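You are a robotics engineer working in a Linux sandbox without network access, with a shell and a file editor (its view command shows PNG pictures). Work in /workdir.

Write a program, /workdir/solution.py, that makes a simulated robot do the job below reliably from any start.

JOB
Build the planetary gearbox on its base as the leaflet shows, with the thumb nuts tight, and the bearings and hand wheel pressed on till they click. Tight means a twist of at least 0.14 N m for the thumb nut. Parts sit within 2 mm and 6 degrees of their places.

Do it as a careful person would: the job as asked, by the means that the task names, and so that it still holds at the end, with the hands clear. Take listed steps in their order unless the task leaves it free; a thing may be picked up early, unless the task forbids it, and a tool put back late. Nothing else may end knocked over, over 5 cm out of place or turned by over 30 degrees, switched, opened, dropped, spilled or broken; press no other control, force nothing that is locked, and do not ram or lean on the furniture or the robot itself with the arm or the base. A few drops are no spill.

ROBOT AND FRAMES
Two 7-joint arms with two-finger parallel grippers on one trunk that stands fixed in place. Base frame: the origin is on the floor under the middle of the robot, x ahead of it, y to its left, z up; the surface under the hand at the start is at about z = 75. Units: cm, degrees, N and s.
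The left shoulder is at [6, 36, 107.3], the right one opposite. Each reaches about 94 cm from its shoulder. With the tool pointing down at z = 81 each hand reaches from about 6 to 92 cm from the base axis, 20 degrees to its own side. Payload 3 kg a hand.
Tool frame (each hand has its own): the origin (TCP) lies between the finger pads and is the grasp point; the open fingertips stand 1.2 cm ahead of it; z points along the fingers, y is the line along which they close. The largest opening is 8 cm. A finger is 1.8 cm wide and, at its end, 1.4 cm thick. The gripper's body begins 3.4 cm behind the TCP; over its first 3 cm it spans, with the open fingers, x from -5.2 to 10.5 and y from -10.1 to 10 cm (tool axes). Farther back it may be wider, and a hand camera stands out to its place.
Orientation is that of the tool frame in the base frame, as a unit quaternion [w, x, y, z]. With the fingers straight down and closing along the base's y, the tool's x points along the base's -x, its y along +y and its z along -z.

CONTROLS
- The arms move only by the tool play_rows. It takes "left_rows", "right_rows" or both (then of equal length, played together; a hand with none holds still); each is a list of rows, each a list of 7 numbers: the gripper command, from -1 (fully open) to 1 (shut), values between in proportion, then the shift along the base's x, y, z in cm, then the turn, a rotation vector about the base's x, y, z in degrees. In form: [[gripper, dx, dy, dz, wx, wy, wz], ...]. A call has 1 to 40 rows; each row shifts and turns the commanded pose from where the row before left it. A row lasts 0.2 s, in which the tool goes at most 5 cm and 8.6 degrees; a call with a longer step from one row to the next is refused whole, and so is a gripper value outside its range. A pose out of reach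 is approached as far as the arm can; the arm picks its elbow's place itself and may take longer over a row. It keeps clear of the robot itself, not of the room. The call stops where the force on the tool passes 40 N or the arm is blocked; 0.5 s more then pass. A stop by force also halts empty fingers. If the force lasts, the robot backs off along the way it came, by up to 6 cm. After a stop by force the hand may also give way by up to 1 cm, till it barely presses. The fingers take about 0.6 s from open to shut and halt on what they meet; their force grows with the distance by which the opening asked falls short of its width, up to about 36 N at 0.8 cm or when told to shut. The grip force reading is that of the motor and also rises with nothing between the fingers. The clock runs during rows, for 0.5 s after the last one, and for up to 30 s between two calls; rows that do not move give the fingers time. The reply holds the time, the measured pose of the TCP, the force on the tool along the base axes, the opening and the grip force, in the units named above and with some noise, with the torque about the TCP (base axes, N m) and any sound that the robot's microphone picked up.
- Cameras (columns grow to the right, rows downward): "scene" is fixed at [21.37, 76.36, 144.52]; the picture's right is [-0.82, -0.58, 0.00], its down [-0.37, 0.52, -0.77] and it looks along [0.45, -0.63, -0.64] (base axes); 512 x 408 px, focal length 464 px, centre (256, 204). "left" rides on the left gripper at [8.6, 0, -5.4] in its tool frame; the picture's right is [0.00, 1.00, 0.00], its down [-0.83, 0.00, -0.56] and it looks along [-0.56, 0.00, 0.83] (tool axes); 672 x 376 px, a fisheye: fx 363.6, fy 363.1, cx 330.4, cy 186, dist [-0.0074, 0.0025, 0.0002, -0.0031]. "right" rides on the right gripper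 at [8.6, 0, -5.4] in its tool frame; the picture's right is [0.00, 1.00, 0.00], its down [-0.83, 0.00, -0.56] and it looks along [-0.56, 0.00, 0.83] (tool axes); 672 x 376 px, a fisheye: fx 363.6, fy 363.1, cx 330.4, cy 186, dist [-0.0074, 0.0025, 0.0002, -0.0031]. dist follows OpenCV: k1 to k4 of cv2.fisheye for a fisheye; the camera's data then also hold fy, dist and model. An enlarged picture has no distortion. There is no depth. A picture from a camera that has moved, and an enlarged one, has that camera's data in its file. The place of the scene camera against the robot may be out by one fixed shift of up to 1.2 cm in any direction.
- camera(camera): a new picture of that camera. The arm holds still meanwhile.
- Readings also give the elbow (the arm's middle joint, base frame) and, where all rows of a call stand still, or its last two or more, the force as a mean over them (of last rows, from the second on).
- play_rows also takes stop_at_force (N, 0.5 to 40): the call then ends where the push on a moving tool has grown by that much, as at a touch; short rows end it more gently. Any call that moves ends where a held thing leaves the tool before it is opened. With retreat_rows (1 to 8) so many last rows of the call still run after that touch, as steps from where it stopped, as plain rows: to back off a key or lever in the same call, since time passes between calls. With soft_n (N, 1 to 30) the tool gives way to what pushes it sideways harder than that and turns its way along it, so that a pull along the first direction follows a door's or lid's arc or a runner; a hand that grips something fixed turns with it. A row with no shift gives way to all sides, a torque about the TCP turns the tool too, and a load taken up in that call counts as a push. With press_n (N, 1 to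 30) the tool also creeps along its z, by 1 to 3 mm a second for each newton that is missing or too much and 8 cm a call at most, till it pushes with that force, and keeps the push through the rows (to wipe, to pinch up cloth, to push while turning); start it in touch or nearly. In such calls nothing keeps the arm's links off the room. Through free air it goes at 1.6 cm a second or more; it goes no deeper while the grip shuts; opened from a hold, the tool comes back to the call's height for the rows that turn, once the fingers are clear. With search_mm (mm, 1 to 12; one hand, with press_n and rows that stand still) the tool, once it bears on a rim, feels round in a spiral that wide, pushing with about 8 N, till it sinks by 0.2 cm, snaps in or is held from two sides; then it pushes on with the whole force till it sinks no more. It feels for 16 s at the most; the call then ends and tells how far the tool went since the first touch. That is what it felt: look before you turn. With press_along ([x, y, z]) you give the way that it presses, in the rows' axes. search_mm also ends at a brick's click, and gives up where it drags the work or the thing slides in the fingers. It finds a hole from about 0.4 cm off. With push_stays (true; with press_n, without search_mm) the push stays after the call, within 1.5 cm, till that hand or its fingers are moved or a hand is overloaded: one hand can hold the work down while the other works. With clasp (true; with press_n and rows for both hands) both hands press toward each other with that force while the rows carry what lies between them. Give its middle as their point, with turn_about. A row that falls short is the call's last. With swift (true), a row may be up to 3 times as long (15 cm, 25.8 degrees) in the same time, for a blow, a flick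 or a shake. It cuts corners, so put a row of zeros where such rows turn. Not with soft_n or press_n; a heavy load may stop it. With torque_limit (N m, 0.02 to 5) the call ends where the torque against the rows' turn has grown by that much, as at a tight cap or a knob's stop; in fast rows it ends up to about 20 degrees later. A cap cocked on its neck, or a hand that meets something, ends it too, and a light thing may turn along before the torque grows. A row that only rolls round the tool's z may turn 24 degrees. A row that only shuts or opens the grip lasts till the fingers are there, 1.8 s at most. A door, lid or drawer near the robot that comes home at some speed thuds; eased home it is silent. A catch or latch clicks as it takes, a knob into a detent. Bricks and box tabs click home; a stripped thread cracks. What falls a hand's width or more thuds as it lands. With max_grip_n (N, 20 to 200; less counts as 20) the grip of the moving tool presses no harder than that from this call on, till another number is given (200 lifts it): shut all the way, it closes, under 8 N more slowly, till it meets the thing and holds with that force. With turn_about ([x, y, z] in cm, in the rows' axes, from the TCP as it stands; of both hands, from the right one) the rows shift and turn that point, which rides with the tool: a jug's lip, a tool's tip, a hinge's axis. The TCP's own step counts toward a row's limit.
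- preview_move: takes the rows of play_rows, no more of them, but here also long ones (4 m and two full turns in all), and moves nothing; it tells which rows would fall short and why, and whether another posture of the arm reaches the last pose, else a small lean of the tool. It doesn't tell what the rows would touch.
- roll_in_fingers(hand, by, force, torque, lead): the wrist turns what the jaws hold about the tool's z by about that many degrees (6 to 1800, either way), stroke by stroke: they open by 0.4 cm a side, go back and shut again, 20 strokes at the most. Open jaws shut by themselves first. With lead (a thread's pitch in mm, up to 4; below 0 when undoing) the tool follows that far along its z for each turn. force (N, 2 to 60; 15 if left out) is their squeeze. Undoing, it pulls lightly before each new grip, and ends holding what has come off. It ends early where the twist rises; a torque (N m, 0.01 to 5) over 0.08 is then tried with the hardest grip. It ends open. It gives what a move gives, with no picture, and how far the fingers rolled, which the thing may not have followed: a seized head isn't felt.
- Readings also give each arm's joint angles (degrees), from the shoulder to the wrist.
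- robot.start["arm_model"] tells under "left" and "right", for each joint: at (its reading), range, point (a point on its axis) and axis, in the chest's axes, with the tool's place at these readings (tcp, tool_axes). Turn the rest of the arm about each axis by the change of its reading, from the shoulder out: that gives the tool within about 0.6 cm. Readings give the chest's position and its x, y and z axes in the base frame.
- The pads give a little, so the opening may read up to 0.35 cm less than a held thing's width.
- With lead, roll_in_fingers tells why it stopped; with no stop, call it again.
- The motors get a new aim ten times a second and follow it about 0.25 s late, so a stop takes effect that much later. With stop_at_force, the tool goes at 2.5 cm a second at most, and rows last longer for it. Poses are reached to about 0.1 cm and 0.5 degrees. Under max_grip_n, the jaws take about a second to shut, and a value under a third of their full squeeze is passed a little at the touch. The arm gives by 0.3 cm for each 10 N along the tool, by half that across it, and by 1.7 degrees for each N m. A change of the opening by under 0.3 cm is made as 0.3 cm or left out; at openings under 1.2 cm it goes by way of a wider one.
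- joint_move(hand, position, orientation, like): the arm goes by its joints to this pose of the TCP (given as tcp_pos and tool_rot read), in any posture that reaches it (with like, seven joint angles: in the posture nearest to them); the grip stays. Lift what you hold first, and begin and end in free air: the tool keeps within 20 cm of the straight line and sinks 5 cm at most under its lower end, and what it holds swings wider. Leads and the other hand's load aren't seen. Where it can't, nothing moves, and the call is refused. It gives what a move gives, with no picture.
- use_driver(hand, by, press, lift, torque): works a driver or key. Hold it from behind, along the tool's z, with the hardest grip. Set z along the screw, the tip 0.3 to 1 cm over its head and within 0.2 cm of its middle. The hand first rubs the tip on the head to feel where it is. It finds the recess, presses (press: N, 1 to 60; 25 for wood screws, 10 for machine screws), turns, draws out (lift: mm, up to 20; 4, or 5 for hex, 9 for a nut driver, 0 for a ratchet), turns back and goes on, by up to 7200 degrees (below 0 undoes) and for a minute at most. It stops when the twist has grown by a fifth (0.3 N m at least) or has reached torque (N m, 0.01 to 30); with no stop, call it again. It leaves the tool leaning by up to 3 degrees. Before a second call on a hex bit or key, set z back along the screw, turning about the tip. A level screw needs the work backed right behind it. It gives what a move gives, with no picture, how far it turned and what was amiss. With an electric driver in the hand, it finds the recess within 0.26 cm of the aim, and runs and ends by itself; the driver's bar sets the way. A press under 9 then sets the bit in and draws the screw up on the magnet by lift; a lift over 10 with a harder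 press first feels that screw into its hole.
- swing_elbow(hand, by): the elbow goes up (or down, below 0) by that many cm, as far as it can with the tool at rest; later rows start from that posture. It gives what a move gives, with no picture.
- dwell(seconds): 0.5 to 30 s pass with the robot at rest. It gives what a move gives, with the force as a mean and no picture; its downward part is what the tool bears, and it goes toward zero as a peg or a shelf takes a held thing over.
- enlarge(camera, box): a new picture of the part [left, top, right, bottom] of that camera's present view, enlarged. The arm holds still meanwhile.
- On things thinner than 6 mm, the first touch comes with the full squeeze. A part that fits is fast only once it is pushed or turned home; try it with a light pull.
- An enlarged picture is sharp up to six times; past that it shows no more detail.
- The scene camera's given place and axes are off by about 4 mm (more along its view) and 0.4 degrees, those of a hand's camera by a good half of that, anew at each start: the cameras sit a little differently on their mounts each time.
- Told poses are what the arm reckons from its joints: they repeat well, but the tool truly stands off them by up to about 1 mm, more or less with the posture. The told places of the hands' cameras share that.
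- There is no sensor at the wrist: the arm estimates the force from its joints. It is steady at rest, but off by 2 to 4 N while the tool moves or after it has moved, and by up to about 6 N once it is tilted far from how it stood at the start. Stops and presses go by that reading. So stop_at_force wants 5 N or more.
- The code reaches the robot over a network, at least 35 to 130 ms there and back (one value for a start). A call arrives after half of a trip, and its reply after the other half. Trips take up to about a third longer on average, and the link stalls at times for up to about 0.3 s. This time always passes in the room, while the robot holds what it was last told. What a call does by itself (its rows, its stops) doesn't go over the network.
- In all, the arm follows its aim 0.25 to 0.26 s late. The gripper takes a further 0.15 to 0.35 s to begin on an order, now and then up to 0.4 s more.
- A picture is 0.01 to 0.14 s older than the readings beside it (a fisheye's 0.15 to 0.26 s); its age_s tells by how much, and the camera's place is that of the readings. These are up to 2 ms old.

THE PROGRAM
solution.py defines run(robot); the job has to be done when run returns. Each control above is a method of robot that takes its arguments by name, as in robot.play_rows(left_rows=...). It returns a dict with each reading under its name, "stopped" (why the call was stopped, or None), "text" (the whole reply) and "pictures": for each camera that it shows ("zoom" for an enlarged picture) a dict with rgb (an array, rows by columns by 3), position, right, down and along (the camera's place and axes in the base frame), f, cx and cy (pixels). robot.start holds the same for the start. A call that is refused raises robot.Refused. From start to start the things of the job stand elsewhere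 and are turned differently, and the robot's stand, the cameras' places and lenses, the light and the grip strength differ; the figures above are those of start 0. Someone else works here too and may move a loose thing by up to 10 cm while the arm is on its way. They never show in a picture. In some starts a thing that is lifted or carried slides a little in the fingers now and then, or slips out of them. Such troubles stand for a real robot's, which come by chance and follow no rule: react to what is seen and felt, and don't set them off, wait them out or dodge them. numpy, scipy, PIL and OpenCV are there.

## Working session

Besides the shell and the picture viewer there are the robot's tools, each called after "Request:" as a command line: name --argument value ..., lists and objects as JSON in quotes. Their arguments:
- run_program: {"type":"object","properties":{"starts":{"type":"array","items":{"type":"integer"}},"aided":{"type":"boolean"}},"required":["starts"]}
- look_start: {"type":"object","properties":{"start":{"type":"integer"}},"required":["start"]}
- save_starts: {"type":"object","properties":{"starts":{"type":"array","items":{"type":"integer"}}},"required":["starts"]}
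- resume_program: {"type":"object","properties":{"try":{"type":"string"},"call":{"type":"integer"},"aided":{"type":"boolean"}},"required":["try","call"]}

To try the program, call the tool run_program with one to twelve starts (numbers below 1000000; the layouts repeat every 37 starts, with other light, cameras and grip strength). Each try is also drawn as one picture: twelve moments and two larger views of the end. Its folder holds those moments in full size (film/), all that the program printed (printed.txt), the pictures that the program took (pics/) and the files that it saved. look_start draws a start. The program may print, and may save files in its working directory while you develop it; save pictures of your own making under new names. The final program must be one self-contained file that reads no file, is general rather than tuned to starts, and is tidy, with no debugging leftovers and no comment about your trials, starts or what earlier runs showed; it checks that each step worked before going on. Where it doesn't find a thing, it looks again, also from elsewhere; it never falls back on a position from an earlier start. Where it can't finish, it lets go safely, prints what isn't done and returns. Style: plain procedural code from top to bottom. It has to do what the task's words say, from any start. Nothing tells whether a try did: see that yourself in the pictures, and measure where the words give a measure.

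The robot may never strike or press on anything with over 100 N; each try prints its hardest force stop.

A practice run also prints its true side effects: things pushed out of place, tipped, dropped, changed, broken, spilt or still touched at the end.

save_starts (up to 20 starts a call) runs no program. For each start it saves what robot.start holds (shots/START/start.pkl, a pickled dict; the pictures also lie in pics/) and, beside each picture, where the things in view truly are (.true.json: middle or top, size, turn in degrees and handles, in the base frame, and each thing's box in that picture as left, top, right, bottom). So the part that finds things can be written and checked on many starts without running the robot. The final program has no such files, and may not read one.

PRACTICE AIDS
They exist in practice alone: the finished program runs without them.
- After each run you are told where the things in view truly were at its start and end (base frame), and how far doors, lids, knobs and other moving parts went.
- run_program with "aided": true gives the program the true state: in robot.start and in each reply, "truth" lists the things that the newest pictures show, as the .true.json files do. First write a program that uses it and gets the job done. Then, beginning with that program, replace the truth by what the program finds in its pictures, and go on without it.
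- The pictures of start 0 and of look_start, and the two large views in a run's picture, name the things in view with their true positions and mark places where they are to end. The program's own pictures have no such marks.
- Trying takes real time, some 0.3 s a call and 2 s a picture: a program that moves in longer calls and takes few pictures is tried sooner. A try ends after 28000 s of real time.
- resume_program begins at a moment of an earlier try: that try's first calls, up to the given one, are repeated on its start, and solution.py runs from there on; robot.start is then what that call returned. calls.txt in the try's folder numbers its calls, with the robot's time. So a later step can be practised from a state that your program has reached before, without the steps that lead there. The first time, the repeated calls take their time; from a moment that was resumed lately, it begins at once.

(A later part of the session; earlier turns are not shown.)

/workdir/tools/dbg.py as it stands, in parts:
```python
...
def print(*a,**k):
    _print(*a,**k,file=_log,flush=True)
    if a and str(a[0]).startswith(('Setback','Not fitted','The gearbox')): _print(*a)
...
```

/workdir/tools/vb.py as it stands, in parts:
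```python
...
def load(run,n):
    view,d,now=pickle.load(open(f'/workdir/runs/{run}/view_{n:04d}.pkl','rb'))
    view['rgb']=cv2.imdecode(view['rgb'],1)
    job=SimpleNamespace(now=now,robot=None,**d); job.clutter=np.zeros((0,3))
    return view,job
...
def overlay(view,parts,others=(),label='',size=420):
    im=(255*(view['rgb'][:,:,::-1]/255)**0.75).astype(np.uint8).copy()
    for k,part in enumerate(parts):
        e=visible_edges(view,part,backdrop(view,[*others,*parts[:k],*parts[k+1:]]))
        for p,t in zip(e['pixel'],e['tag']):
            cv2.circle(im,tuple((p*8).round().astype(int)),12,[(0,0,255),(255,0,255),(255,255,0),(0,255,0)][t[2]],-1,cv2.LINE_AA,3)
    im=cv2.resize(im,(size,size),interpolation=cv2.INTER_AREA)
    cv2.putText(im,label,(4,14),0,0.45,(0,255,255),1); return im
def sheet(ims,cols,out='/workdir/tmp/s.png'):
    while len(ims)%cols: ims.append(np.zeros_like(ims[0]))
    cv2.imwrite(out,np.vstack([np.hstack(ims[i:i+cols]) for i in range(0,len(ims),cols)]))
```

Request:
run_program --starts '[38,39,40,42,44,45,48,49,43,47,53,56]'

```text
start 38: the program ran to its end; ended at 1943 s after 1311 calls; force stops 0; side effects: none; picture: runs/028_start38/film.png
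truly, at the start (base frame, cm): gearbox base middle [73.6, 3.8, 79.4], turned -94.0 degrees; output carrier middle [75.5, 21.1, 76.9], turned -87.0 degrees; upper carrier middle [75.8, -11.0, 76.4], turned -90.0 degrees; planet gear middle [65.4, 26.6, 76.0], turned -87.0 degrees; planet gear middle [65.6, 22.1, 76.0], turned -70.0 degrees; planet gear middle [65.9, 17.6, 76.0], turned -53.0 degrees; ring gear middle [74.8, 31.6, 76.0], turned -87.0 degrees; planet gear middle [66.0, -8.0, 76.0], turned -90.0 degrees; planet gear middle [69.4, -13.1, 76.0], turned 166.0 degrees; planet gear middle [66.0, -17.0, 76.0], turned -56.0 degrees; ring gear middle [75.7, -21.5, 76.0], turned -90.0 degrees; sun gear middle [65.2, 31.1, 76.5], turned -87.0 degrees; input gear middle [83.3, -26.1, 77.1], turned -136.0 degrees; spacer ring middle [74.3, 42.1, 76.0], turned -87.0 degrees; gearbox cover middle [75.7, -32.0, 75.9], turned -90.0 degrees; large bearing middle [64.9, 35.6, 75.8], turned -87.0 degrees
truly, at the end (base frame, cm): gearbox base middle [73.5, 4.0, 79.4], turned -96.0 degrees; output carrier middle [73.5, 4.0, 78.0], turned -97.0 degrees; upper carrier middle [73.6, 4.0, 80.6], turned -139.0 degrees; planet gear middle [72.6, 2.7, 78.9], turned -5.0 degrees; planet gear middle [75.1, 3.8, 78.9], turned -40.0 degrees; planet gear middle [72.9, 5.5, 78.9], turned -45.0 degrees; ring gear middle [74.2, 4.0, 79.0], turned -97.0 degrees; planet gear middle [74.6, 2.7, 81.2], turned 38.0 degrees; planet gear middle [72.0, 3.6, 81.2], turned -41.0 degrees; planet gear middle [74.1, 5.5, 81.2], turned 4.0 degrees; ring gear middle [74.1, 3.9, 81.3], turned -96.0 degrees; sun gear middle [73.5, 3.9, 79.4], turned -135.0 degrees; input gear middle [73.6, 4.0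, 82.7], turned 100.0 degrees; spacer ring middle [74.2, 3.9, 80.1], turned -96.0 degrees; gearbox cover middle [74.2, 3.9, 82.4], turned -97.0 degrees; large bearing middle [73.5, 4.0, 76.9], turned -114.0 degrees
Setback: the ring gear did not go in
Setback: the bearing is not where it was
The gearbox is built.

start 39: the program ran to its end; ended at 1862 s after 1270 calls; force stops 0; side effects: none; picture: runs/028_start39/film.png
truly, at the start (base frame, cm): gearbox base middle [77.8, 3.4, 79.4], turned 96.0 degrees; output carrier middle [74.5, 19.5, 76.9], turned -87.0 degrees; upper carrier middle [77.7, -12.1, 76.4], turned 47.0 degrees; planet gear middle [64.5, 25.0, 76.0], turned -87.0 degrees; planet gear middle [64.7, 20.5, 76.0], turned -70.0 degrees; planet gear middle [64.9, 16.0, 76.0], turned -53.0 degrees; ring gear middle [73.9, 30.0, 76.0], turned -87.0 degrees; planet gear middle [66.0, -8.0, 76.0], turned -90.0 degrees; planet gear middle [68.6, -12.7, 76.0], turned -100.0 degrees; planet gear middle [66.0, -17.0, 76.0], turned -56.0 degrees; ring gear middle [75.7, -21.5, 76.0], turned -90.0 degrees; sun gear middle [64.3, 29.5, 76.5], turned -87.0 degrees; input gear middle [66.0, -21.5, 77.5], turned -90.0 degrees; spacer ring middle [73.4, 40.5, 76.0], turned -87.0 degrees; gearbox cover middle [75.7, -32.0, 75.9], turned -90.0 degrees; large bearing middle [64.1, 34.0, 75.8], turned -87.0 degrees
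truly, at the end (base frame, cm): gearbox base middle [74.5, 4.1, 79.4], turned 79.0 degrees; output carrier middle [74.6, 4.1, 78.0], turned -37.0 degrees; upper carrier middle [74.6, 4.0, 80.6], turned 86.0 degrees; planet gear middle [75.2, 2.6, 78.9], turned -159.0 degrees; planet gear middle [75.6, 5.3, 78.9], turned 0.0 degrees; planet gear middle [73.0, 4.3, 78.9], turned -4.0 degrees; ring gear middle [75.0, 4.6, 79.0], turned -41.0 degrees; planet gear middle [73.0, 4.1, 81.2], turned -46.0 degrees; planet gear middle [75.3, 2.6, 81.2], turned -127.0 degrees; planet gear middle [75.5, 5.4, 81.2], turned -124.0 degrees; ring gear middle [75.0, 4.6, 81.3], turned -41.0 degrees; sun gear middle [74.6, 4.0, 79.4], turned -93.0 degrees; input gear middle [74.6, 4.1, 82.7], turned -124.0 degrees; spacer ring middle [74.8, 3.4, 80.1], turned -161.0 degrees; gearbox cover middle [75.0, 4.6, 82.4], turned -41.0 degrees; large bearing middle [74.5, 4.1, 76.9], turned -58.0 degrees
The gearbox is built.

start 40: the program ran to its end; ended at 1082 s after 544 calls; force stops 0; side effects: none; picture: runs/028_start40/film.png
truly, at the start (base frame, cm): gearbox base middle [72.3, 11.5, 79.4], turned 171.0 degrees; output carrier middle [69.9, 26.3, 76.9], turned -93.0 degrees; upper carrier middle [69.6, -5.2, 76.4], turned 148.0 degrees; planet gear middle [60.4, 32.8, 76.0], turned -93.0 degrees; planet gear middle [60.2, 28.3, 76.0], turned -76.0 degrees; planet gear middle [59.9, 23.8, 76.0], turned -59.0 degrees; ring gear middle [70.3, 36.8, 76.0], turned -93.0 degrees; planet gear middle [61.0, -3.0, 76.0], turned -90.0 degrees; planet gear middle [61.0, -7.5, 76.0], turned -73.0 degrees; planet gear middle [62.9, -15.7, 76.0], turned -96.0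 degrees; ring gear middle [70.7, -16.5, 76.0], turned -90.0 degrees; sun gear middle [60.7, 37.3, 76.5], turned -93.0 degrees; input gear middle [61.5, -19.2, 77.5], turned 83.0 degrees; spacer ring middle [70.9, 47.2, 76.0], turned -93.0 degrees; gearbox cover middle [72.7, -27.6, 75.9], turned -89.0 degrees; large bearing middle [61.0, 41.8, 75.8], turned -93.0 degrees
truly, at the end (base frame, cm): gearbox base middle [72.3, 11.5, 79.4], turned 171.0 degrees; output carrier middle [72.3, 11.5, 78.0], turned -66.0 degrees; upper carrier middle [63.1, -17.6, 77.0], turned -176.0 degrees; planet gear middle [73.8, 12.2, 78.9], turned -67.0 degrees; planet gear middle [71.0, 12.4, 78.9], turned -108.0 degrees; planet gear middle [72.2, 9.9, 78.9], turned -67.0 degrees; ring gear middle [72.2, 10.9, 79.0], turned 171.0 degrees; planet gear middle [61.0, -3.0, 76.0], turned -90.0 degrees; planet gear middle [61.0, -7.5, 76.0], turned -73.0 degrees; planet gear middle [58.0, -19.8, 76.0], turned -128.0 degrees; ring gear middle [70.8, -16.7, 76.0], turned -90.0 degrees; sun gear middle [72.3, 11.5, 79.4], turned -124.0 degrees; input gear middle [61.2, -19.9, 77.5], turned 74.0 degrees; spacer ring middle [70.9, 47.2, 76.0], turned -93.0 degrees; gearbox cover middle [72.7, -27.6, 75.9], turned -89.0 degrees; large bearing middle [72.3, 11.5, 76.9], turned -171.0 degrees
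Setback: the upper carrier slipped out of the fingers
Setback: the upper carrier does not sit at its place
Setback: the upper carrier is not where it was
Setback: the upper carrier is not where it was
Setback: the upper carrier is not where it was
Setback: the upper carrier is not where it was
Setback: the upper carrier is not where it was
Setback: the upper carrier is not where it was
Setback: the upper carrier is not where it was
Setback: the upper carrier is not where it was
Not fitted: upper carrier, spacer ring, planet, planet, planet, ring gear, input gear, cover, bearing, thumb nut, thumb nut, thumb nut, hand wheel

start 42: the program ran to its end; ended at 1190 s after 588 calls; force stops 0; side effects: none; picture: runs/028_start42/film.png
truly, at the start (base frame, cm): gearbox base middle [75.6, 4.5, 79.4], turned 84.0 degrees; output carrier middle [77.4, 19.9, 76.9], turned -89.0 degrees; upper carrier middle [75.8, -11.0, 76.4], turned -90.0 degrees; planet gear middle [67.5, 25.7, 76.0], turned -89.0 degrees; planet gear middle [67.6, 21.2, 76.0], turned -72.0 degrees; planet gear middle [67.7, 16.7, 76.0], turned -55.0 degrees; ring gear middle [77.2, 30.4, 76.0], turned -89.0 degrees; planet gear middle [66.0, -8.0, 76.0], turned -90.0 degrees; planet gear middle [67.2, -16.3, 76.0], turned 100.0 degrees; planet gear middle [77.5, -39.3, 75.6], turned -175.0 degrees; ring gear middle [76.9, -19.6, 76.0], turned 176.0 degrees; sun gear middle [67.5, 30.2, 76.5], turned -89.0 degrees; input gear middle [66.0, -21.5, 77.5], turned -90.0 degrees; spacer ring middle [77.1, 40.9, 76.0], turned -89.0 degrees; gearbox cover middle [75.7, -32.0, 75.9], turned -90.0 degrees; large bearing middle [67.5, 34.8, 75.8], turned -89.0 degrees
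truly, at the end (base frame, cm): gearbox base middle [74.1, 4.7, 79.4], turned 84.0 degrees; output carrier middle [74.1, 4.7, 78.0], turned -31.0 degrees; upper carrier middle [76.9, -2.5, 76.6], turned -1.0 degrees; planet gear middle [74.9, 3.3, 78.9], turned -156.0 degrees; planet gear middle [75.0, 6.1, 78.9], turned -1.0 degrees; planet gear middle [72.5, 4.8, 78.9], turned 8.0 degrees; ring gear middle [74.5, 5.2, 79.0], turned -36.0 degrees; planet gear middle [66.0, -8.0, 76.0], turned -90.0 degrees; planet gear middle [67.2, -16.3, 76.0], turned 100.0 degrees; planet gear middle [77.5, -39.3, 75.6], turned -175.0 degrees; ring gear middle [76.9, -19.6, 76.0], turned 176.0 degrees; sun gear middle [74.1, 4.8, 79.4], turned -85.0 degrees; input gear middle [66.0, -21.5, 77.5], turned -90.0 degrees; spacer ring middle [77.0, 40.8, 76.0], turned -90.0 degrees; gearbox cover middle [75.7, -32.0, 75.9], turned -90.0 degrees; large bearing middle [74.1, 4.7, 76.9], turned -54.0 degrees
Setback: the upper carrier slipped out of the fingers
Setback: the upper carrier does not sit at its place
Setback: the upper carrier is not where it was
Setback: the upper carrier is not where it was
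Setback: the upper carrier is not where it was
Setback: the upper carrier is not where it was
Setback: the upper carrier is not where it was
Setback: the upper carrier is not where it was
Setback: the upper carrier is not where it was
Setback: the upper carrier is not where it was
Not fitted: upper carrier, spacer ring, planet, planet, planet, ring gear, input gear, cover, bearing, thumb nut, thumb nut, thumb nut, hand wheel

start 44: the program ran to its end; ended at 1969 s after 1320 calls; force stops 1, the hardest at 40 N; side effects: none; picture: runs/028_start44/film.png
truly, at the start (base frame, cm): gearbox base middle [75.5, 15.3, 79.4], turned -102.0 degrees; output carrier middle [72.9, 33.8, 76.9], turned -90.0 degrees; upper carrier middle [70.8, -1.0, 76.4], turned -90.0 degrees; planet gear middle [63.1, 39.7, 76.0], turned -90.0 degrees; planet gear middle [63.1, 35.2, 76.0], turned -73.0 degrees; planet gear middle [63.2, 30.7, 76.0], turned -56.0 degrees; ring gear middle [72.7, 44.3, 76.0], turned -90.0 degrees; planet gear middle [61.0, 2.0, 76.0], turned -90.0 degrees; planet gear middle [61.0, -2.5, 76.0], turned -73.0 degrees; planet gear middle [61.0, -7.0, 76.0], turned -56.0 degrees; ring gear middle [70.7, -11.5, 76.0], turned -90.0 degrees; sun gear middle [63.1, 44.2, 76.5], turned -90.0 degrees; input gear middle [65.5, -2.7, 77.5], turned -57.0 degrees; spacer ring middle [72.6, 54.8, 76.0], turned -90.0 degrees; gearbox cover middle [70.7, -22.0, 75.9], turned -90.0 degrees; large bearing middle [63.0, 48.8, 75.8], turned -90.0 degrees
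truly, at the end (base frame, cm): gearbox base middle [75.4, 15.1, 79.4], turned -105.0 degrees; output carrier middle [75.4, 15.1, 78.0], turned 137.0 degrees; upper carrier middle [75.4, 15.1, 80.6], turned 4.0 degrees; planet gear middle [74.3, 13.9, 78.9], turned -15.0 degrees; planet gear middle [74.9, 16.6, 78.9], turned -140.0 degrees; planet gear middle [77.0, 14.7, 78.9], turned -133.0 degrees; ring gear middle [76.1, 14.9, 79.0], turned -105.0 degrees; planet gear middle [75.3, 16.7, 81.2], turned -31.0 degrees; planet gear middle [74.1, 14.2, 81.2], turned 51.0 degrees; planet gear middle [76.9, 14.4, 81.2], turned -34.0 degrees; ring gear middle [76.1, 14.9, 81.3], turned -105.0 degrees; sun gear middle [75.4, 15.0, 79.4], turned -173.0 degrees; input gear middle [75.4, 15.1, 82.7], turned -142.0 degrees; spacer ring middle [76.1, 15.0, 80.1], turned -105.0 degrees; gearbox cover middle [76.0, 14.9, 82.4], turned -105.0 degrees; large bearing middle [75.4, 15.1, 76.9], turned 156.0 degrees
The gearbox is built.

start 45: the program ran to its end; ended at 1936 s after 1335 calls; force stops 0; side effects: none; picture: runs/028_start45/film.png
truly, at the start (base frame, cm): gearbox base middle [79.5, 5.9, 79.4], turned -87.0 degrees; output carrier middle [76.4, 24.0, 76.9], turned -90.0 degrees; upper carrier middle [71.4, -10.5, 76.4], turned -84.0 degrees; planet gear middle [66.6, 30.0, 76.0], turned -90.0 degrees; planet gear middle [66.6, 25.5, 76.0], turned -73.0 degrees; planet gear middle [66.6, 21.0, 76.0], turned -56.0 degrees; ring gear middle [76.3, 34.5, 76.0], turned -90.0 degrees; planet gear middle [66.0, -8.0, 76.0], turned -90.0 degrees; planet gear middle [83.3, -33.1, 75.6], turned -40.0 degrees; planet gear middle [66.0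, -17.0, 76.0], turned -56.0 degrees; ring gear middle [77.3, -19.7, 76.0], turned 9.0 degrees; sun gear middle [66.7, 34.5, 76.5], turned -90.0 degrees; input gear middle [66.0, -21.5, 77.5], turned -90.0 degrees; spacer ring middle [76.4, 45.0, 76.0], turned -90.0 degrees; gearbox cover middle [75.7, -32.0, 75.9], turned -90.0 degrees; large bearing middle [66.7, 39.0, 75.8], turned -90.0 degrees
truly, at the end (base frame, cm): gearbox base middle [76.0, 8.8, 79.4], turned -96.0 degrees; output carrier middle [76.0, 8.7, 78.0], turned -95.0 degrees; upper carrier middle [76.0, 8.7, 80.6], turned 4.0 degrees; planet gear middle [75.1, 7.4, 78.9], turned -5.0 degrees; planet gear middle [77.6, 8.6, 78.9], turned -41.0 degrees; planet gear middle [75.4, 10.2, 78.9], turned -43.0 degrees; ring gear middle [76.7, 8.7, 79.0], turned -96.0 degrees; planet gear middle [76.0, 10.3, 81.2], turned -2.0 degrees; planet gear middle [77.5, 8.0, 81.2], turned 77.0 degrees; planet gear middle [74.7, 7.8, 81.2], turned -43.0 degrees; ring gear middle [75.7, 9.3, 81.3], turned 24.0 degrees; sun gear middle [76.0, 8.7, 79.4], turned -173.0 degrees; input gear middle [76.0, 8.7, 82.7], turned 149.0 degrees; spacer ring middle [76.7, 8.7, 80.1], turned -96.0 degrees; gearbox cover middle [76.6, 8.6, 82.4], turned -96.0 degrees; large bearing middle [76.0, 8.8, 76.9], turned 163.0 degrees
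The gearbox is built.

start 48: the program ran to its end; ended at 2081 s after 1425 calls; force stops 0; side effects: none; picture: runs/028_start48/film.png
truly, at the start (base frame, cm): gearbox base middle [75.8, 13.9, 79.4], turned 11.0 degrees; output carrier middle [69.7, 33.2, 76.9], turned -94.0 degrees; upper carrier middle [71.0, -2.1, 76.4], turned -90.0 degrees; planet gear middle [60.3, 39.8, 76.0], turned -94.0 degrees; planet gear middle [60.0, 35.3, 76.0], turned -77.0 degrees; planet gear middle [59.7, 30.8, 76.0], turned -60.0 degrees; ring gear middle [70.2, 43.7, 76.0], turned -94.0 degrees; planet gear middle [61.2, 0.8, 76.0], turned -90.0 degrees; planet gear middle [61.2, -3.7, 76.0], turned -73.0 degrees; planet gear middle [62.9, -8.9, 76.0], turned 86.0 degrees; ring gear middle [71.2, -11.5, 76.0], turned 20.0 degrees; sun gear middle [60.6, 44.3, 76.5], turned -94.0 degrees; input gear middle [61.2, -12.7, 77.5], turned -90.0 degrees; spacer ring middle [70.9, 54.2, 76.0], turned -94.0 degrees; gearbox cover middle [72.4, -23.2, 75.9], turned -150.0 degrees; large bearing middle [60.9, 48.8, 75.8], turned -94.0 degrees
truly, at the end (base frame, cm): gearbox base middle [75.8, 13.8, 79.4], turned -3.0 degrees; output carrier middle [75.8, 13.8, 78.0], turned -118.0 degrees; upper carrier middle [75.9, 13.9, 80.6], turned -136.0 degrees; planet gear middle [74.5, 12.9, 78.9], turned -44.0 degrees; planet gear middle [75.8, 15.4, 78.9], turned -162.0 degrees; planet gear middle [77.2, 13.1, 78.9], turned -166.0 degrees; ring gear middle [76.4, 13.5, 79.0], turned -124.0 degrees; planet gear middle [77.0, 12.6, 81.2], turned -87.0 degrees; planet gear middle [76.3, 15.4, 81.2], turned -86.0 degrees; planet gear middle [74.3, 13.5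, 81.2], turned -167.0 degrees; ring gear middle [75.9, 14.5, 81.3], turned -3.0 degrees; sun gear middle [75.9, 13.8, 79.4], turned -134.0 degrees; input gear middle [75.9, 13.8, 82.7], turned -88.0 degrees; spacer ring middle [76.4, 13.4, 80.1], turned -123.0 degrees; gearbox cover middle [76.4, 13.5, 82.4], turned -124.0 degrees; large bearing middle [75.8, 13.8, 76.9], turned -108.0 degrees
The gearbox is built.

start 49: the program ran to its end; ended at 2253 s after 1516 calls; force stops 0; side effects: none; picture: runs/028_start49/film.png
truly, at the start (base frame, cm): gearbox base middle [73.6, 10.3, 79.4], turned 111.0 degrees; output carrier middle [74.0, 25.9, 76.9], turned -93.0 degrees; upper carrier middle [75.2, -7.9, 76.4], turned 69.0 degrees; planet gear middle [64.5, 32.4, 76.0], turned -93.0 degrees; planet gear middle [64.3, 27.9, 76.0], turned -76.0 degrees; planet gear middle [64.1, 23.4, 76.0], turned -59.0 degrees; ring gear middle [74.4, 36.4, 76.0], turned -93.0 degrees; planet gear middle [66.0, -3.0, 76.0], turned -90.0 degrees; planet gear middle [66.1, -6.2, 76.0], turned -99.0 degrees; planet gear middle [82.8, -19.5, 75.6], turned 152.0 degrees; ring gear middle [75.7, -16.5, 76.0], turned -90.0 degrees; sun gear middle [64.7, 36.9, 76.5], turned -93.0 degrees; input gear middle [66.0, -16.5, 77.5], turned -90.0 degrees; spacer ring middle [74.9, 46.9, 76.0], turned -93.0 degrees; gearbox cover middle [76.8, -26.3, 75.9], turned 93.0 degrees; large bearing middle [64.9, 41.4, 75.8], turned -93.0 degrees
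truly, at the end (base frame, cm): gearbox base middle [73.5, 10.3, 79.4], turned 107.0 degrees; output carrier middle [73.5, 10.3, 78.0], turned -9.0 degrees; upper carrier middle [73.5, 10.3, 80.6], turned 102.0 degrees; planet gear middle [74.7, 9.3, 78.9], turned -128.0 degrees; planet gear middle [73.7, 11.9, 78.9], turned -167.0 degrees; planet gear middle [72.0, 9.7, 78.9], turned 35.0 degrees; ring gear middle [74.0, 9.8, 79.0], turned -132.0 degrees; planet gear middle [71.9, 10.0, 81.2], turned 9.0 degrees; planet gear middle [74.6, 9.1, 81.2], turned -72.0 degrees; planet gear middle [74.0, 11.9, 81.2], turned 128.0 degrees; ring gear middle [74.0, 9.8, 81.3], turned -133.0 degrees; sun gear middle [73.5, 10.3, 79.4], turned -74.0 degrees; input gear middle [73.5, 10.3, 82.7], turned -106.0 degrees; spacer ring middle [74.0, 9.8, 80.1], turned -133.0 degrees; gearbox cover middle [72.9, 10.1, 82.4], turned 107.0 degrees; large bearing middle [73.5, 10.3, 76.9], turned -115.0 degrees
Setback: the ring gear did not go in
Setback: there is no room for the fingers on the gearbox
Setback: the ring gear did not go in
Setback: the ring gear did not go in
Setback: there is no room for the fingers on the gearbox
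Setback: the cover slipped out of the fingers
Setback: the cover does not sit at its place
The gearbox is built.

start 43: the program ran to its end; ended at 2449 s after 1559 calls; force stops 0; side effects: none; picture: runs/028_start43/film.png
truly, at the start (base frame, cm): gearbox base middle [80.5, 5.0, 79.4], turned 1.0 degrees; output carrier middle [86.2, 19.5, 76.9], turned -91.0 degrees; upper carrier middle [85.8, -11.0, 76.4], turned -90.0 degrees; planet gear middle [76.5, 25.6, 76.0], turned -91.0 degrees; planet gear middle [76.4, 21.1, 76.0], turned -74.0 degrees; planet gear middle [76.4, 16.6, 76.0], turned -57.0 degrees; ring gear middle [86.2, 30.0, 76.0], turned -91.0 degrees; planet gear middle [76.0, -8.0, 76.0], turned -90.0 degrees; planet gear middle [79.6, -24.3, 76.0], turned -26.0 degrees; planet gear middle [78.7, -19.6, 76.0], turned 7.0 degrees; ring gear middle [85.7, -21.5, 76.0], turned -90.0 degrees; sun gear middle [76.6, 30.1, 76.5], turned -91.0 degrees; input gear middle [81.7, -40.1, 77.1], turned -32.0 degrees; spacer ring middle [86.4, 40.5, 76.0], turned -91.0 degrees; gearbox cover middle [85.7, -32.0, 75.9], turned -90.0 degrees; large bearing middle [76.7, 34.6, 75.8], turned -91.0 degrees
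truly, at the end (base frame, cm): gearbox base middle [74.6, 5.0, 79.4], turned -30.0 degrees; output carrier middle [74.6, 5.0, 78.0], turned -145.0 degrees; upper carrier middle [74.6, 5.0, 80.6], turned -164.0 degrees; planet gear middle [73.0, 4.8, 78.9], turned -67.0 degrees; planet gear middle [75.6, 3.6, 78.9], turned -70.0 degrees; planet gear middle [75.3, 6.4, 78.9], turned 48.0 degrees; ring gear middle [75.0, 5.5, 79.0], turned -30.0 degrees; planet gear middle [75.0, 3.4, 81.2], turned 88.0 degrees; ring gear middle [75.0, 4.4, 81.3], turned -150.0 degrees; sun gear middle [74.6, 5.0, 79.4], turned -163.0 degrees; input gear middle [74.7, 4.9, 82.7], turned -39.0 degrees; spacer ring middle [75.0, 4.4, 80.1], turned -150.0 degrees; gearbox cover middle [75.0, 4.4, 82.4], turned -150.0 degrees; large bearing middle [74.6, 5.0, 76.9], turned -131.0 degrees; large bearing middle [74.6, 4.9, 82.8], turned -18.0 degrees; hand wheel middle [74.7, 4.9, 84.4], turned -40.0 degrees
Setback: the sun gear is not where it was
Setback: the upper carrier slipped out of the fingers
Setback: the upper carrier does not sit at its place
The gearbox is built.

start 47: the program ran to its end; ended at 2262 s after 1495 calls; force stops 0; side effects: none; picture: runs/028_start47/film.png
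truly, at the start (base frame, cm): gearbox base middle [80.0, 11.4, 79.4], turned 11.0 degrees; output carrier middle [86.1, 26.1, 76.9], turned -94.0 degrees; upper carrier middle [87.5, -5.8, 76.4], turned -114.0 degrees; planet gear middle [76.7, 32.8, 76.0], turned -94.0 degrees; planet gear middle [76.4, 28.3, 76.0], turned -77.0 degrees; planet gear middle [76.1, 23.8, 76.0], turned -60.0 degrees; ring gear middle [86.7, 36.6, 76.0], turned -94.0 degrees; planet gear middle [76.0, -3.0, 76.0], turned -90.0 degrees; planet gear middle [76.0, -7.5, 76.0], turned -73.0 degrees; planet gear middle [76.0, -12.0, 76.0], turned -56.0 degrees; ring gear middle [85.7, -16.5, 76.0], turned -90.0 degrees; sun gear middle [77.0, 37.3, 76.5], turned -94.0 degrees; input gear middle [79.4, -16.6, 77.5], turned -125.0 degrees; spacer ring middle [87.4, 47.1, 76.0], turned -94.0 degrees; gearbox cover middle [86.1, -28.3, 75.9], turned -1.0 degrees; large bearing middle [77.3, 41.8, 75.8], turned -94.0 degrees
truly, at the end (base frame, cm): gearbox base middle [77.1, 10.6, 79.4], turned -2.0 degrees; output carrier middle [77.1, 10.6, 78.0], turned -117.0 degrees; upper carrier middle [77.1, 10.6, 80.6], turned 128.0 degrees; planet gear middle [78.5, 9.8, 78.9], turned -121.0 degrees; planet gear middle [77.0, 12.2, 78.9], turned -158.0 degrees; planet gear middle [75.7, 9.7, 78.9], turned 39.0 degrees; ring gear middle [77.6, 10.2, 79.0], turned -123.0 degrees; planet gear middle [75.9, 9.6, 81.2], turned 27.0 degrees; planet gear middle [78.6, 10.0, 81.2], turned -16.0 degrees; planet gear middle [76.9, 12.2, 81.2], turned 26.0 degrees; ring gear middle [77.1, 11.2, 81.3], turned -3.0 degrees; sun gear middle [77.1, 10.6, 79.4], turned -138.0 degrees; input gear middle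 [77.1, 10.6, 82.7], turned -149.0 degrees; spacer ring middle [77.7, 10.2, 80.1], turned -123.0 degrees; gearbox cover middle [76.5, 10.3, 82.4], turned 117.0 degrees; large bearing middle [77.1, 10.6, 76.9], turned -106.0 degrees
Setback: the cover is not where it was
The gearbox is built.

start 53: the program ran to its end; ended at 2272 s after 1513 calls; force stops 0; side effects: none; picture: runs/028_start53/film.png
truly, at the start (base frame, cm): gearbox base middle [80.3, 10.6, 79.4], turned -10.0 degrees; output carrier middle [84.3, 28.6, 76.9], turned -89.0 degrees; upper carrier middle [85.8, -6.0, 76.4], turned -90.0 degrees; planet gear middle [74.4, 34.4, 76.0], turned -89.0 degrees; planet gear middle [74.5, 29.9, 76.0], turned -72.0 degrees; planet gear middle [74.6, 25.4, 76.0], turned -55.0 degrees; ring gear middle [84.0, 39.1, 76.0], turned -89.0 degrees; planet gear middle [76.0, -3.0, 76.0], turned -90.0 degrees; planet gear middle [76.0, -16.8, 76.0], turned 47.0 degrees; planet gear middle [80.0, -8.3, 76.0], turned -5.0 degrees; ring gear middle [85.7, -16.5, 76.0], turned -90.0 degrees; sun gear middle [74.3, 38.9, 76.5], turned -89.0 degrees; input gear middle [93.0, -29.8, 77.1], turned -140.0 degrees; spacer ring middle [83.8, 49.6, 76.0], turned -89.0 degrees; gearbox cover middle [85.7, -27.0, 75.9], turned -90.0 degrees; large bearing middle [74.2, 43.4, 75.8], turned -89.0 degrees
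truly, at the end (base frame, cm): gearbox base middle [77.2, 11.5, 79.4], turned -18.0 degrees; output carrier middle [77.2, 11.5, 78.0], turned -12.0 degrees; upper carrier middle [77.2, 11.5, 80.6], turned -152.0 degrees; planet gear middle [78.4, 10.4, 78.9], turned -137.0 degrees; planet gear middle [77.6, 13.1, 78.9], turned 21.0 degrees; planet gear middle [75.7, 11.0, 78.9], turned 21.0 degrees; ring gear middle [77.7, 11.0, 79.0], turned -138.0 degrees; planet gear middle [78.0, 10.0, 81.2], turned -63.0 degrees; planet gear middle [75.6, 11.5, 81.2], turned 20.0 degrees; planet gear middle [78.1, 12.8, 81.2], turned -58.0 degrees; ring gear middle [77.4, 12.1, 81.3], turned -18.0 degrees; sun gear middle [77.2, 11.5, 79.4], turned -149.0 degrees; input gear middle [77.2, 11.5, 82.7], turned 173.0 degrees; spacer ring middle [77.7, 11.0, 80.1], turned -138.0 degrees; gearbox cover middle [77.4, 12.1, 82.4], turned -18.0 degrees; large bearing middle [77.2, 11.5, 76.9], turned -117.0 degrees
The gearbox is built.

start 56: the program ran to its end; ended at 1584 s after 1007 calls; force stops 0; side effects: none; picture: runs/028_start56/film.png
truly, at the start (base frame, cm): gearbox base middle [76.9, 13.9, 79.4], turned -77.0 degrees; output carrier middle [81.4, 29.5, 76.9], turned -91.0 degrees; upper carrier middle [77.4, -1.7, 76.4], turned -81.0 degrees; planet gear middle [71.7, 35.6, 76.0], turned -91.0 degrees; planet gear middle [71.6, 31.1, 76.0], turned -74.0 degrees; planet gear middle [71.6, 26.6, 76.0], turned -57.0 degrees; ring gear middle [81.4, 40.0, 76.0], turned -91.0 degrees; planet gear middle [71.0, 2.0, 76.0], turned -90.0 degrees; planet gear middle [88.1, -16.4, 75.6], turned -5.0 degrees; planet gear middle [82.3, -18.5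, 76.0], turned 14.0 degrees; ring gear middle [80.7, -11.5, 76.0], turned -90.0 degrees; sun gear middle [71.7, 40.1, 76.5], turned -91.0 degrees; input gear middle [71.0, -11.5, 77.5], turned -90.0 degrees; spacer ring middle [81.5, 50.5, 76.0], turned -91.0 degrees; gearbox cover middle [74.5, -23.1, 75.9], turned -8.0 degrees; large bearing middle [71.8, 44.6, 75.8], turned -91.0 degrees
truly, at the end (base frame, cm): gearbox base middle [76.9, 13.9, 79.4], turned -77.0 degrees; output carrier middle [76.9, 13.9, 78.0], turned 171.0 degrees; upper carrier middle [77.0, 14.0, 80.7], turned 69.0 degrees; planet gear middle [75.7, 14.9, 78.9], turned -119.0 degrees; planet gear middle [76.6, 12.3, 78.9], turned -163.0 degrees; planet gear middle [78.5, 14.5, 78.9], turned -11.0 degrees; ring gear middle [76.8, 13.2, 79.0], turned 163.0 degrees; planet gear middle [74.0, 0.2, 76.0], turned 160.0 degrees; planet gear middle [88.1, -16.4, 75.6], turned -5.0 degrees; planet gear middle [82.3, -18.5, 76.0], turned 14.0 degrees; ring gear middle [80.7, -11.5, 76.0], turned -90.0 degrees; sun gear middle [77.0, 14.0, 79.4], turned -111.0 degrees; input gear middle [71.0, -11.5, 77.5], turned -90.0 degrees; spacer ring middle [77.6, 14.0, 80.1], turned -77.0 degrees; gearbox cover middle [74.5, -23.1, 75.9], turned -8.0 degrees; large bearing middle [76.9, 13.9, 76.9], turned 178.0 degrees
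Setback: the upper carrier did not go in
Setback: the upper carrier does not show clearly in the fingers
Setback: the upper carrier does not show clearly in the fingers
Setback: the spacer ring is not where it was
Setback: the planet did not go in
Setback: the planet did not go in
Setback: the planet did not go in
Setback: the planet did not go in
Setback: the planet did not go in
Setback: the planet did not go in
Setback: the planet did not go in
Setback: the planet did not go in
Setback: the planet did not go in
Setback: the planet did not go in
Not fitted: planet, planet, planet, ring gear, input gear, cover, bearing, thumb nut, thumb nut, thumb nut, hand wheel
```

```bash
cd /workdir && for s in 40 42 43 49; do echo == $s; grep -B4 -A1 "slipped out" runs/028_start$s/log.txt | cut -c1-200; done; ls runs/028_start40/pics | tail -5; ls runs/028_start42/pics | tail -12; grep -A12 "slipped out" runs/028_start40/log.txt | tail -1; tail -22 runs/028_start40/log.txt | cut -c1-250
```

```text
== 40
  held upper carrier [69.68 -5.17 78.37] yaw -122.0 tilt [-0.3 -0.2] s 0.78 moved [-0.05  0.05  0.01] [-0.3 -0.  -0.1] w 4.36 dbg_0349 
  grip turn=80 offset=0.3 height=0.4 lean=0 cost=0.14 take_yaw=-42.07 put_yaw=-43.0 rooms=[0.96, 0.47]
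    [350] >> stopped in row 6 (left hand): the held thing left the tool; the commanded pose is now the measured one | 
    [350] play: p [69.31 -4.95 86.64] err [-0.07  0.02  0.01] F [0.5, -0.5, 0.4] M [0.15, 0.07, -0.15] w 3.37 t 568.1
Setback: the upper carrier slipped out of the fingers
=== call 351 BACKOFF t 569.2 real 1275 cpu 166
== 42
  held upper carrier [ 75.83 -11.06  78.4 ] yaw 0.3 tilt [ 0.2 -0.4] s 0.74 moved [ 0.   -0.08  0.01] [-0.2 -0.4 -0.7] w 4.37 dbg_0395 
  grip turn=80 offset=0.15 height=0.4 lean=0 cost=0.13 take_yaw=79.82 put_yaw=-4.97 rooms=[1.48, 0.47]
    [397] >> stopped in row 19 (right hand): the held thing left the tool; the commanded pose is now the measured one | 
    [397] play: p [74.02  4.3  86.55] err [ 0.04 -0.53 -0.05] F [-2.4, -1.0, -0.7] M [-0.03, -0.19, -0.08] w 0.0 t 664.5
Setback: the upper carrier slipped out of the fingers
=== call 398 BACKOFF t 665.6 real 1404 cpu 194
== 43
  held upper carrier [ 79.52 -13.51  78.34] yaw 0.7 tilt [-0.1  0.1] s 0.76 moved [ 0.03 -0.02  0.01] [ 0.  -0.  -0.1] w 4.38 dbg_0450 
  grip turn=70 offset=0.3 height=0.4 lean=0 cost=0.14 take_yaw=70.67 put_yaw=10.47 rooms=[1.53, 0.47]
    [452] >> stopped in row 6 (right hand): the held thing left the tool; the commanded pose is now the measured one | heard: thud
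    [452] play: p [77.93 -8.11 86.65] err [  2.87 -11.88   0.  ] F [-1.3, 0.1, 0.6] M [-0.16, -0.2, -0.11] w 0.0 t 830.6
Setback: the upper carrier slipped out of the fingers
=== call 453 BACKOFF t 831.7 real 1701 cpu 277
== 49
  located cover [63.51  5.96 75.  ] yaw 80.4 tilt [-0. -0.] s 0.92 [-0.25 -0.03 -0.  ] 0 dbg_0843
  located cover [63.51  5.94 74.99] yaw 80.4 tilt [-0. -0.] s 0.90 [ 0.   -0.02 -0.  ] -0 dbg_0848
    [852] >> stopped in row 6 (left hand): the held thing left the tool; the commanded pose is now the measured one | 
    [852] play: p [63.24  5.83 79.37] err [ 0.01 -0.01 -0.02] F [0.8, 0.6, 1.0] M [-0.25, 0.16, -0.03] w 4.28 t 1287.0
Setback: the cover slipped out of the fingers
=== call 853 BACKOFF t 1288.1 real 2620 cpu 219
578_zoom.png
581_zoom.json
581_zoom.png
587_zoom.json
587_zoom.png
611_zoom.json
611_zoom.png
618_zoom.json
618_zoom.png
621_zoom.json
621_zoom.png
626_zoom.json
626_zoom.png
629_zoom.json
629_zoom.png
633_zoom.json
633_zoom.png
  SEAT upper carrier r 0.015 a -114.0 h 4.358 yaw -25.8 tilt 0.2 s 0.16 high -0.24
=== call 477 STEP 7 upper carrier t 894.1 real 1849 cpu 320
stock True front 54.5 ['tray [ 66.75 -16.5   75.  ] yaw 0.0 tilt [0. 0.] s 0.00', 'tray [66.75 37.   75.  ] yaw -3.0 tilt [ 0. -0.] s 0.00'] base [72.36 11.57 74.95] yaw -98.5 tilt [0. 0.] s 0.85
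    cov 72.0,-27.6,75.4 0.93; pla 60.9,-7.5,75.4 0.92; pla 60.9,-3.0,75.4 0.91; thu 61.5,50.8,75.4 0.89; rin 70.0,-16.7,75.4 0.89; bea 64.9,-36.3,75.0 0.89; han 60.9,-30.0,75.4 0.88; pla 57.9,-19.8,75.4 0.85; thu 61.2,46.3,75.4 0.85; thu 60.9,-25.5,7
=== call 491 STEP 7 upper carrier t 913.1 real 1908 cpu 347
pick left upper carrier [ 63.   -17.98  75.4 ] yaw 142.2 tilt [0. 0.] s 0.34 -> [72.4 11.6 79.6] turn=230 offset=-0.3 height=0.4 lean=0 cost=0.14 take_yaw=12.17 put_yaw=17.01 rooms=[0.79, 0.45]
Setback: the upper carrier is not where it was
=== call 496 BACKOFF t 949.8 real 1934 cpu 349
=== call 499 STEP 7 upper carrier t 953.8 real 1936 cpu 349
stock True front 54.5 ['tray [ 66.75 -16.5   75.  ] yaw 0.0 tilt [0. 0.] s 0.00', 'tray [66.75 37.25 75.  ] yaw -3.0 tilt [ 0. -0.] s 0.00'] base [72.36 11.57 74.95] yaw -98.5 tilt [0. 0.] s 0.85
    cov 72.0,-27.6,75.4 0.93; pla 60.9,-3.0,75.4 0.92; bea 64.9,-36.3,75.0 0.92; pla 60.9,-7.5,75.4 0.91; thu 61.4,50.8,75.4 0.89; rin 70.0,-16.8,75.4 0.89; han 60.9,-30.0,75.4 0.88; pla 57.9,-19.8,75.4 0.88; thu 61.2,46.3,75.4 0.84; inp 61.1,-19.8,7
=== call 513 STEP 7 upper carrier t 972.9 real 2004 cpu 380
pick left upper carrier [ 63.   -17.94  75.4 ] yaw 172.5 tilt [-0.  0.] s 0.38 -> [72.4 11.6 79.6] turn=230 offset=-0.3 height=0.4 lean=0 cost=0.14 take_yaw=42.54 put_yaw=17.01 rooms=[0.68, 0.45]
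Setback: the upper carrier is not where it was
=== call 518 BACKOFF t 1011.6 real 2033 cpu 382
=== call 520 STEP 7 upper carrier t 1014.9 real 2036 cpu 382
stock True front 54.5 ['tray [ 66.75 -16.5   75.  ] yaw 0.0 tilt [0. 0.] s 0.00', 'tray [66.75 37.   75.  ] yaw -3.0 tilt [ 0. -0.] s 0.00'] base [72.36 11.57 74.95] yaw -98.5 tilt [0. 0.] s 0.85
    cov 72.0,-27.6,75.4 0.94; pla 60.9,-7.5,75.4 0.92; pla 60.9,-3.0,75.4 0.91; bea 64.9,-36.3,75.0 0.91; han 60.9,-30.0,75.4 0.90; thu 61.4,50.8,75.4 0.89; rin 70.0,-16.7,75.4 0.88; pla 57.9,-19.8,75.4 0.88; thu 61.2,46.3,75.4 0.84; thu 60.9,-25.5,7
=== call 534 STEP 7 upper carrier t 1033.8 real 2097 cpu 413
pick left upper carrier [ 62.98 -17.99  75.4 ] yaw -99.7 tilt [-0.  0.] s 0.34 -> [72.4 11.6 79.6] turn=140 offset=-0.3 height=0.4 lean=0 cost=0.14 take_yaw=40.27 put_yaw=17.01 rooms=[0.86, 0.45]
Setback: the upper carrier is not where it was
=== call 539 BACKOFF t 1072.5 real 2127 cpu 416
Not fitted: upper carrier, spacer ring, planet, planet, planet, ring gear, input gear, cover, bearing, thumb nut, thumb nut, thumb nut, hand wheel
```

```bash
cd /workdir && cat > tmp/t2.py <<'E'
exec(open('/workdir/tools/vb.py').read())
import glob
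def views(run): return sorted(int(f[-8:-4]) for f in glob.glob(f'/workdir/runs/{run}/view_*.pkl'))
ims=[]
for run,after in (('028_start40',351),('028_start42',398)):
    vs=[v for v in views(run) if v>after]; print(vs)
    for n in vs[:1]+vs[3:4]+vs[5:6]+vs[7:8]:
        view,job=load(run,n); ims.append(overlay(view,[],label=f'{run} {n}',size=400))
sheet(ims,4)
E
python3 tmp/t2.py
```

```text
[358, 361, 364, 371, 374, 379, 382, 387, 393, 396, 401, 404, 409, 415, 418, 423, 426, 431, 437, 440, 445, 448, 453, 459, 462, 467, 470, 475, 480, 483, 488, 491, 496, 502, 505, 510, 513, 518, 523, 526, 531, 534, 539]
[407, 410, 413, 420, 423, 430, 433, 436, 443, 446, 451, 454, 457, 464, 467, 472, 475, 478, 485, 488, 493, 496, 499, 506, 509, 514, 517, 520, 528, 531, 536, 539, 542, 549, 552, 557, 560, 563, 570, 573, 578, 581, 584]
```

View /workdir/tmp/s.png

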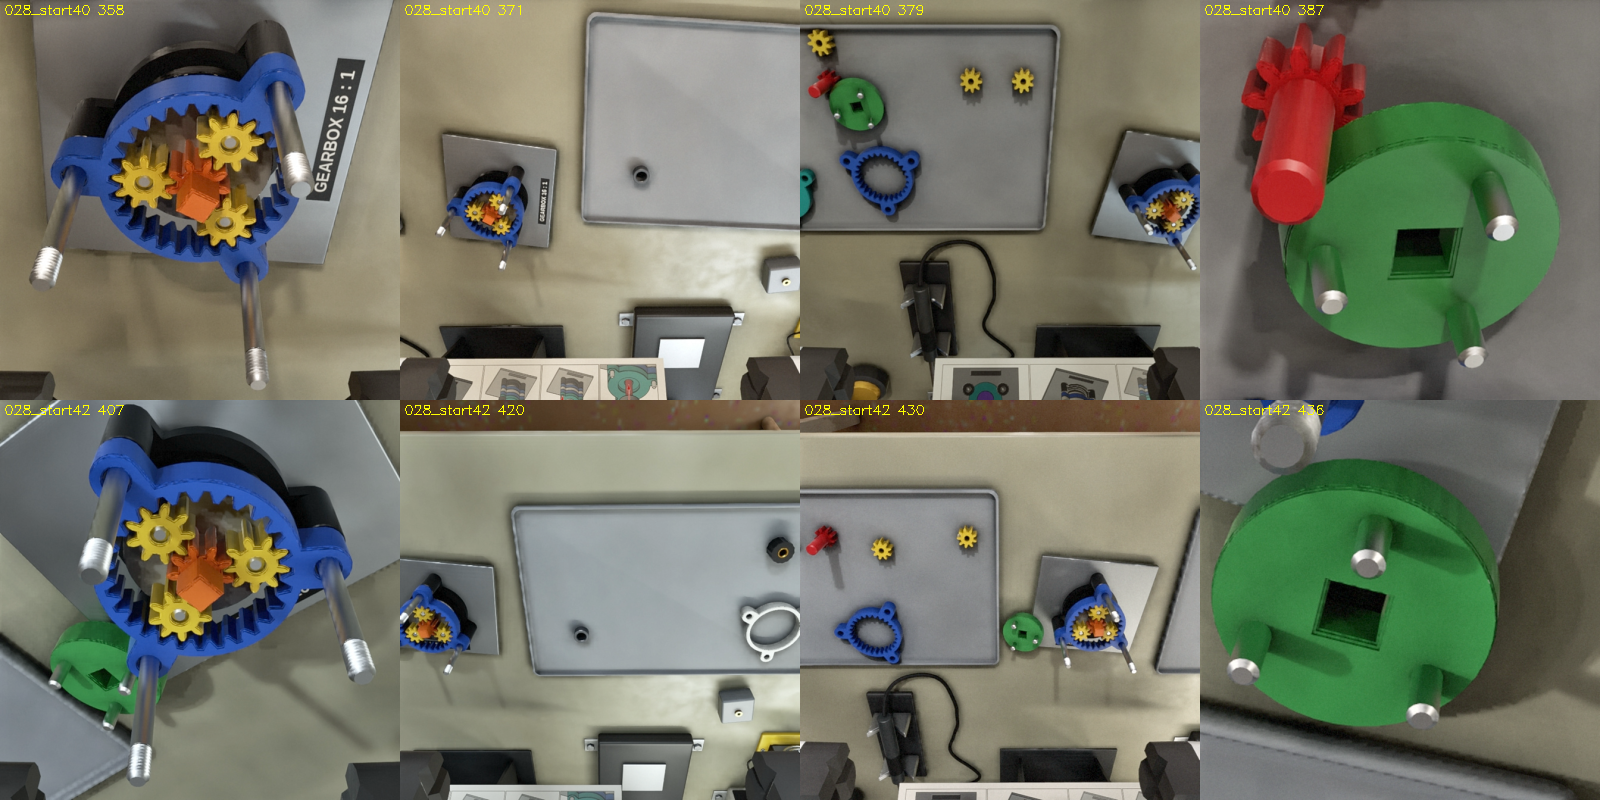

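```bash
cd /workdir && for f in runs/02[3678]_start*/log.txt; do awk -v f=$(echo $f | cut -d/ -f2) '/^  grip /{match($0,/offset=[-0-9.]+ height=[0-9.]+ lean=[-0-9.]+/); g=substr($0,RSTART,RLENGTH)} /^pick /{match($0,/offset=[-0-9.]+ height=[0-9.]+ lean=[-0-9.]+/); g=substr($0,RSTART,RLENGTH)} /SLID/{match($0,/moved \[[^]]*\] \[[^]]*\]/); print f,$2,$3,substr($0,RSTART,RLENGTH),g} /slipped out/{print f,"OUT",$3,$4,g}' $f; done | sed -E 's/  +/ /g'
```

```text
023_start11 ring gear moved [-0.17 -0.12 0.05] [ 0.1 -0. 0.1] offset=0.23 height=0.4 lean=7
023_start2 sun gear moved [ 0.24 0.05 -0.2 ] [ -2.7 1. -164.5] offset=0.15 height=1.45 lean=0
023_start3 upper carrier moved [-0. -0.02 0.41] [-0.1 -0. -0.2] offset=0.15 height=0.4 lean=0
023_start3 OUT bearing slipped offset=0.21 height=0.9 lean=-36
023_start5 planet [72.28 moved [0.23 0.01 0.03] [ 0. -1.1 -0.3] offset=-0.11 height=0.36 lean=-4
023_start5 sun gear moved [-0.11 0.04 0.21] [ 0.4 -0.7 -0.4] offset=-0.3 height=1.45 lean=0
023_start5 spacer ring moved [0.03 0.01 0.62] [-0. -0. -0.1] offset=-0.3 height=0.25 lean=0
023_start5 planet [72.52 moved [0.08 0.09 0.18] [ 0.1 -0.4 -0.3] offset=0.3 height=0.55 lean=0
023_start8 planet [75.43 moved [ 0.02 -0.04 -0.33] [-0.8 -0.3 -0.5] offset=-0.22 height=0.4 lean=7
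023_start8 planet [75.44 moved [-0. 0.13 0.86] [ -1.3 0.1 -19.2] offset=-0.22 height=0.4 lean=7
023_start8 planet [75.44 moved [ 0.01 -0.03 -0.36] [0.6 0.5 1.6] offset=-0.22 height=0.4 lean=7
023_start8 planet [75.72 moved [-0.24 0.02 0.15] [0.1 0.2 2.1] offset=-0.22 height=0.4 lean=7
023_start8 planet [75.52 moved [-0.04 -0.01 -0.28] [-0.2 -0.2 -0.3] offset=-0.22 height=0.4 lean=7
023_start8 planet [75.69 moved [-0.27 0.02 0.97] [-0.2 -0.1 0.5] offset=-0.22 height=0.4 lean=7
026_start0 OUT bearing slipped offset=0.42 height=0.46 lean=2.8
026_start0 planet [78.82 moved [ 0.27 -0.02 0.1 ] [ 0.6 -0.6 0.4] offset=0.08 height=0.4 lean=7
026_start0 cover [65.44 moved [0.08 0.05 0.28] [-0.6 -0.2 0.2] offset=0.24 height=0.28 lean=6
026_start14 cover [75.38 moved [-0. 0.05 0.63] [0.3 0.1 0.3] offset=0.3 height=0.2 lean=0
026_start19 OUT cover slipped offset=-0.3 height=0.2 lean=0
026_start9 output carrier moved [ 0.01 -0.03 0.3 ] [ 1.9 -0.3 2.7] offset=0.05 height=1.24 lean=10
026_start9 cover [72.17 moved [-0.11 0. 0.7 ] [ 0.3 -0.1 0.2] offset=-0.3 height=0.2 lean=0
027_start17 OUT bearing slipped offset=-0.15 height=0.2 lean=0
028_start39 bearing [63.92 moved [-0.01 -0.06 0.34] [ 0.3 -0.1 -0. ] offset=0.26 height=0.48 lean=4
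028_start39 planet [74.51 moved [0.18 0.11 0.07] [-0.1 0.6 -1. ] offset=0.08 height=0.4 lean=7
028_start39 spacer ring moved [-0.06 -0.06 0.5 ] [ 0.1 -0. -0.2] offset=-0.3 height=0.25 lean=0
028_start40 sun gear moved [ 0.26 0.05 -0.22] [-0.2 -0.3 -0.7] offset=0.15 height=1.45 lean=0
028_start40 sun gear moved [-0.14 0.02 0.16] [ 0.3 -0.7 -0.4] offset=0.15 height=1.45 lean=0
028_start40 OUT upper carrier offset=0.3 height=0.4 lean=0
028_start42 OUT upper carrier offset=0.15 height=0.4 lean=0
028_start43 OUT upper carrier offset=0.3 height=0.4 lean=0
028_start47 sun gear moved [ 0.09 -0.04 0.25] [ 0. 0.1 -0.8] offset=-0.3 height=1.45 lean=0
028_start48 cover [75.74 moved [ 0.01 -0. 0.43] [-0. -0.2 -0.3] offset=-0.3 height=0.2 lean=0
028_start49 planet [71.75 moved [0.3 0.01 0.04] [ 0.1 -2.1 -0.3] offset=-0.11 height=0.36 lean=-4
028_start49 ring gear moved [0.02 0.05 0.62] [-0.1 0.4 -0.1] offset=0.3 height=0.3 lean=0
028_start49 OUT cover slipped offset=0.3 height=0.2 lean=0
028_start56 bearing [76.95 moved [ 0.09 -0. 0.31] [ 0.1 0.2 -0. ] offset=0.42 height=0.46 lean=2.8
```

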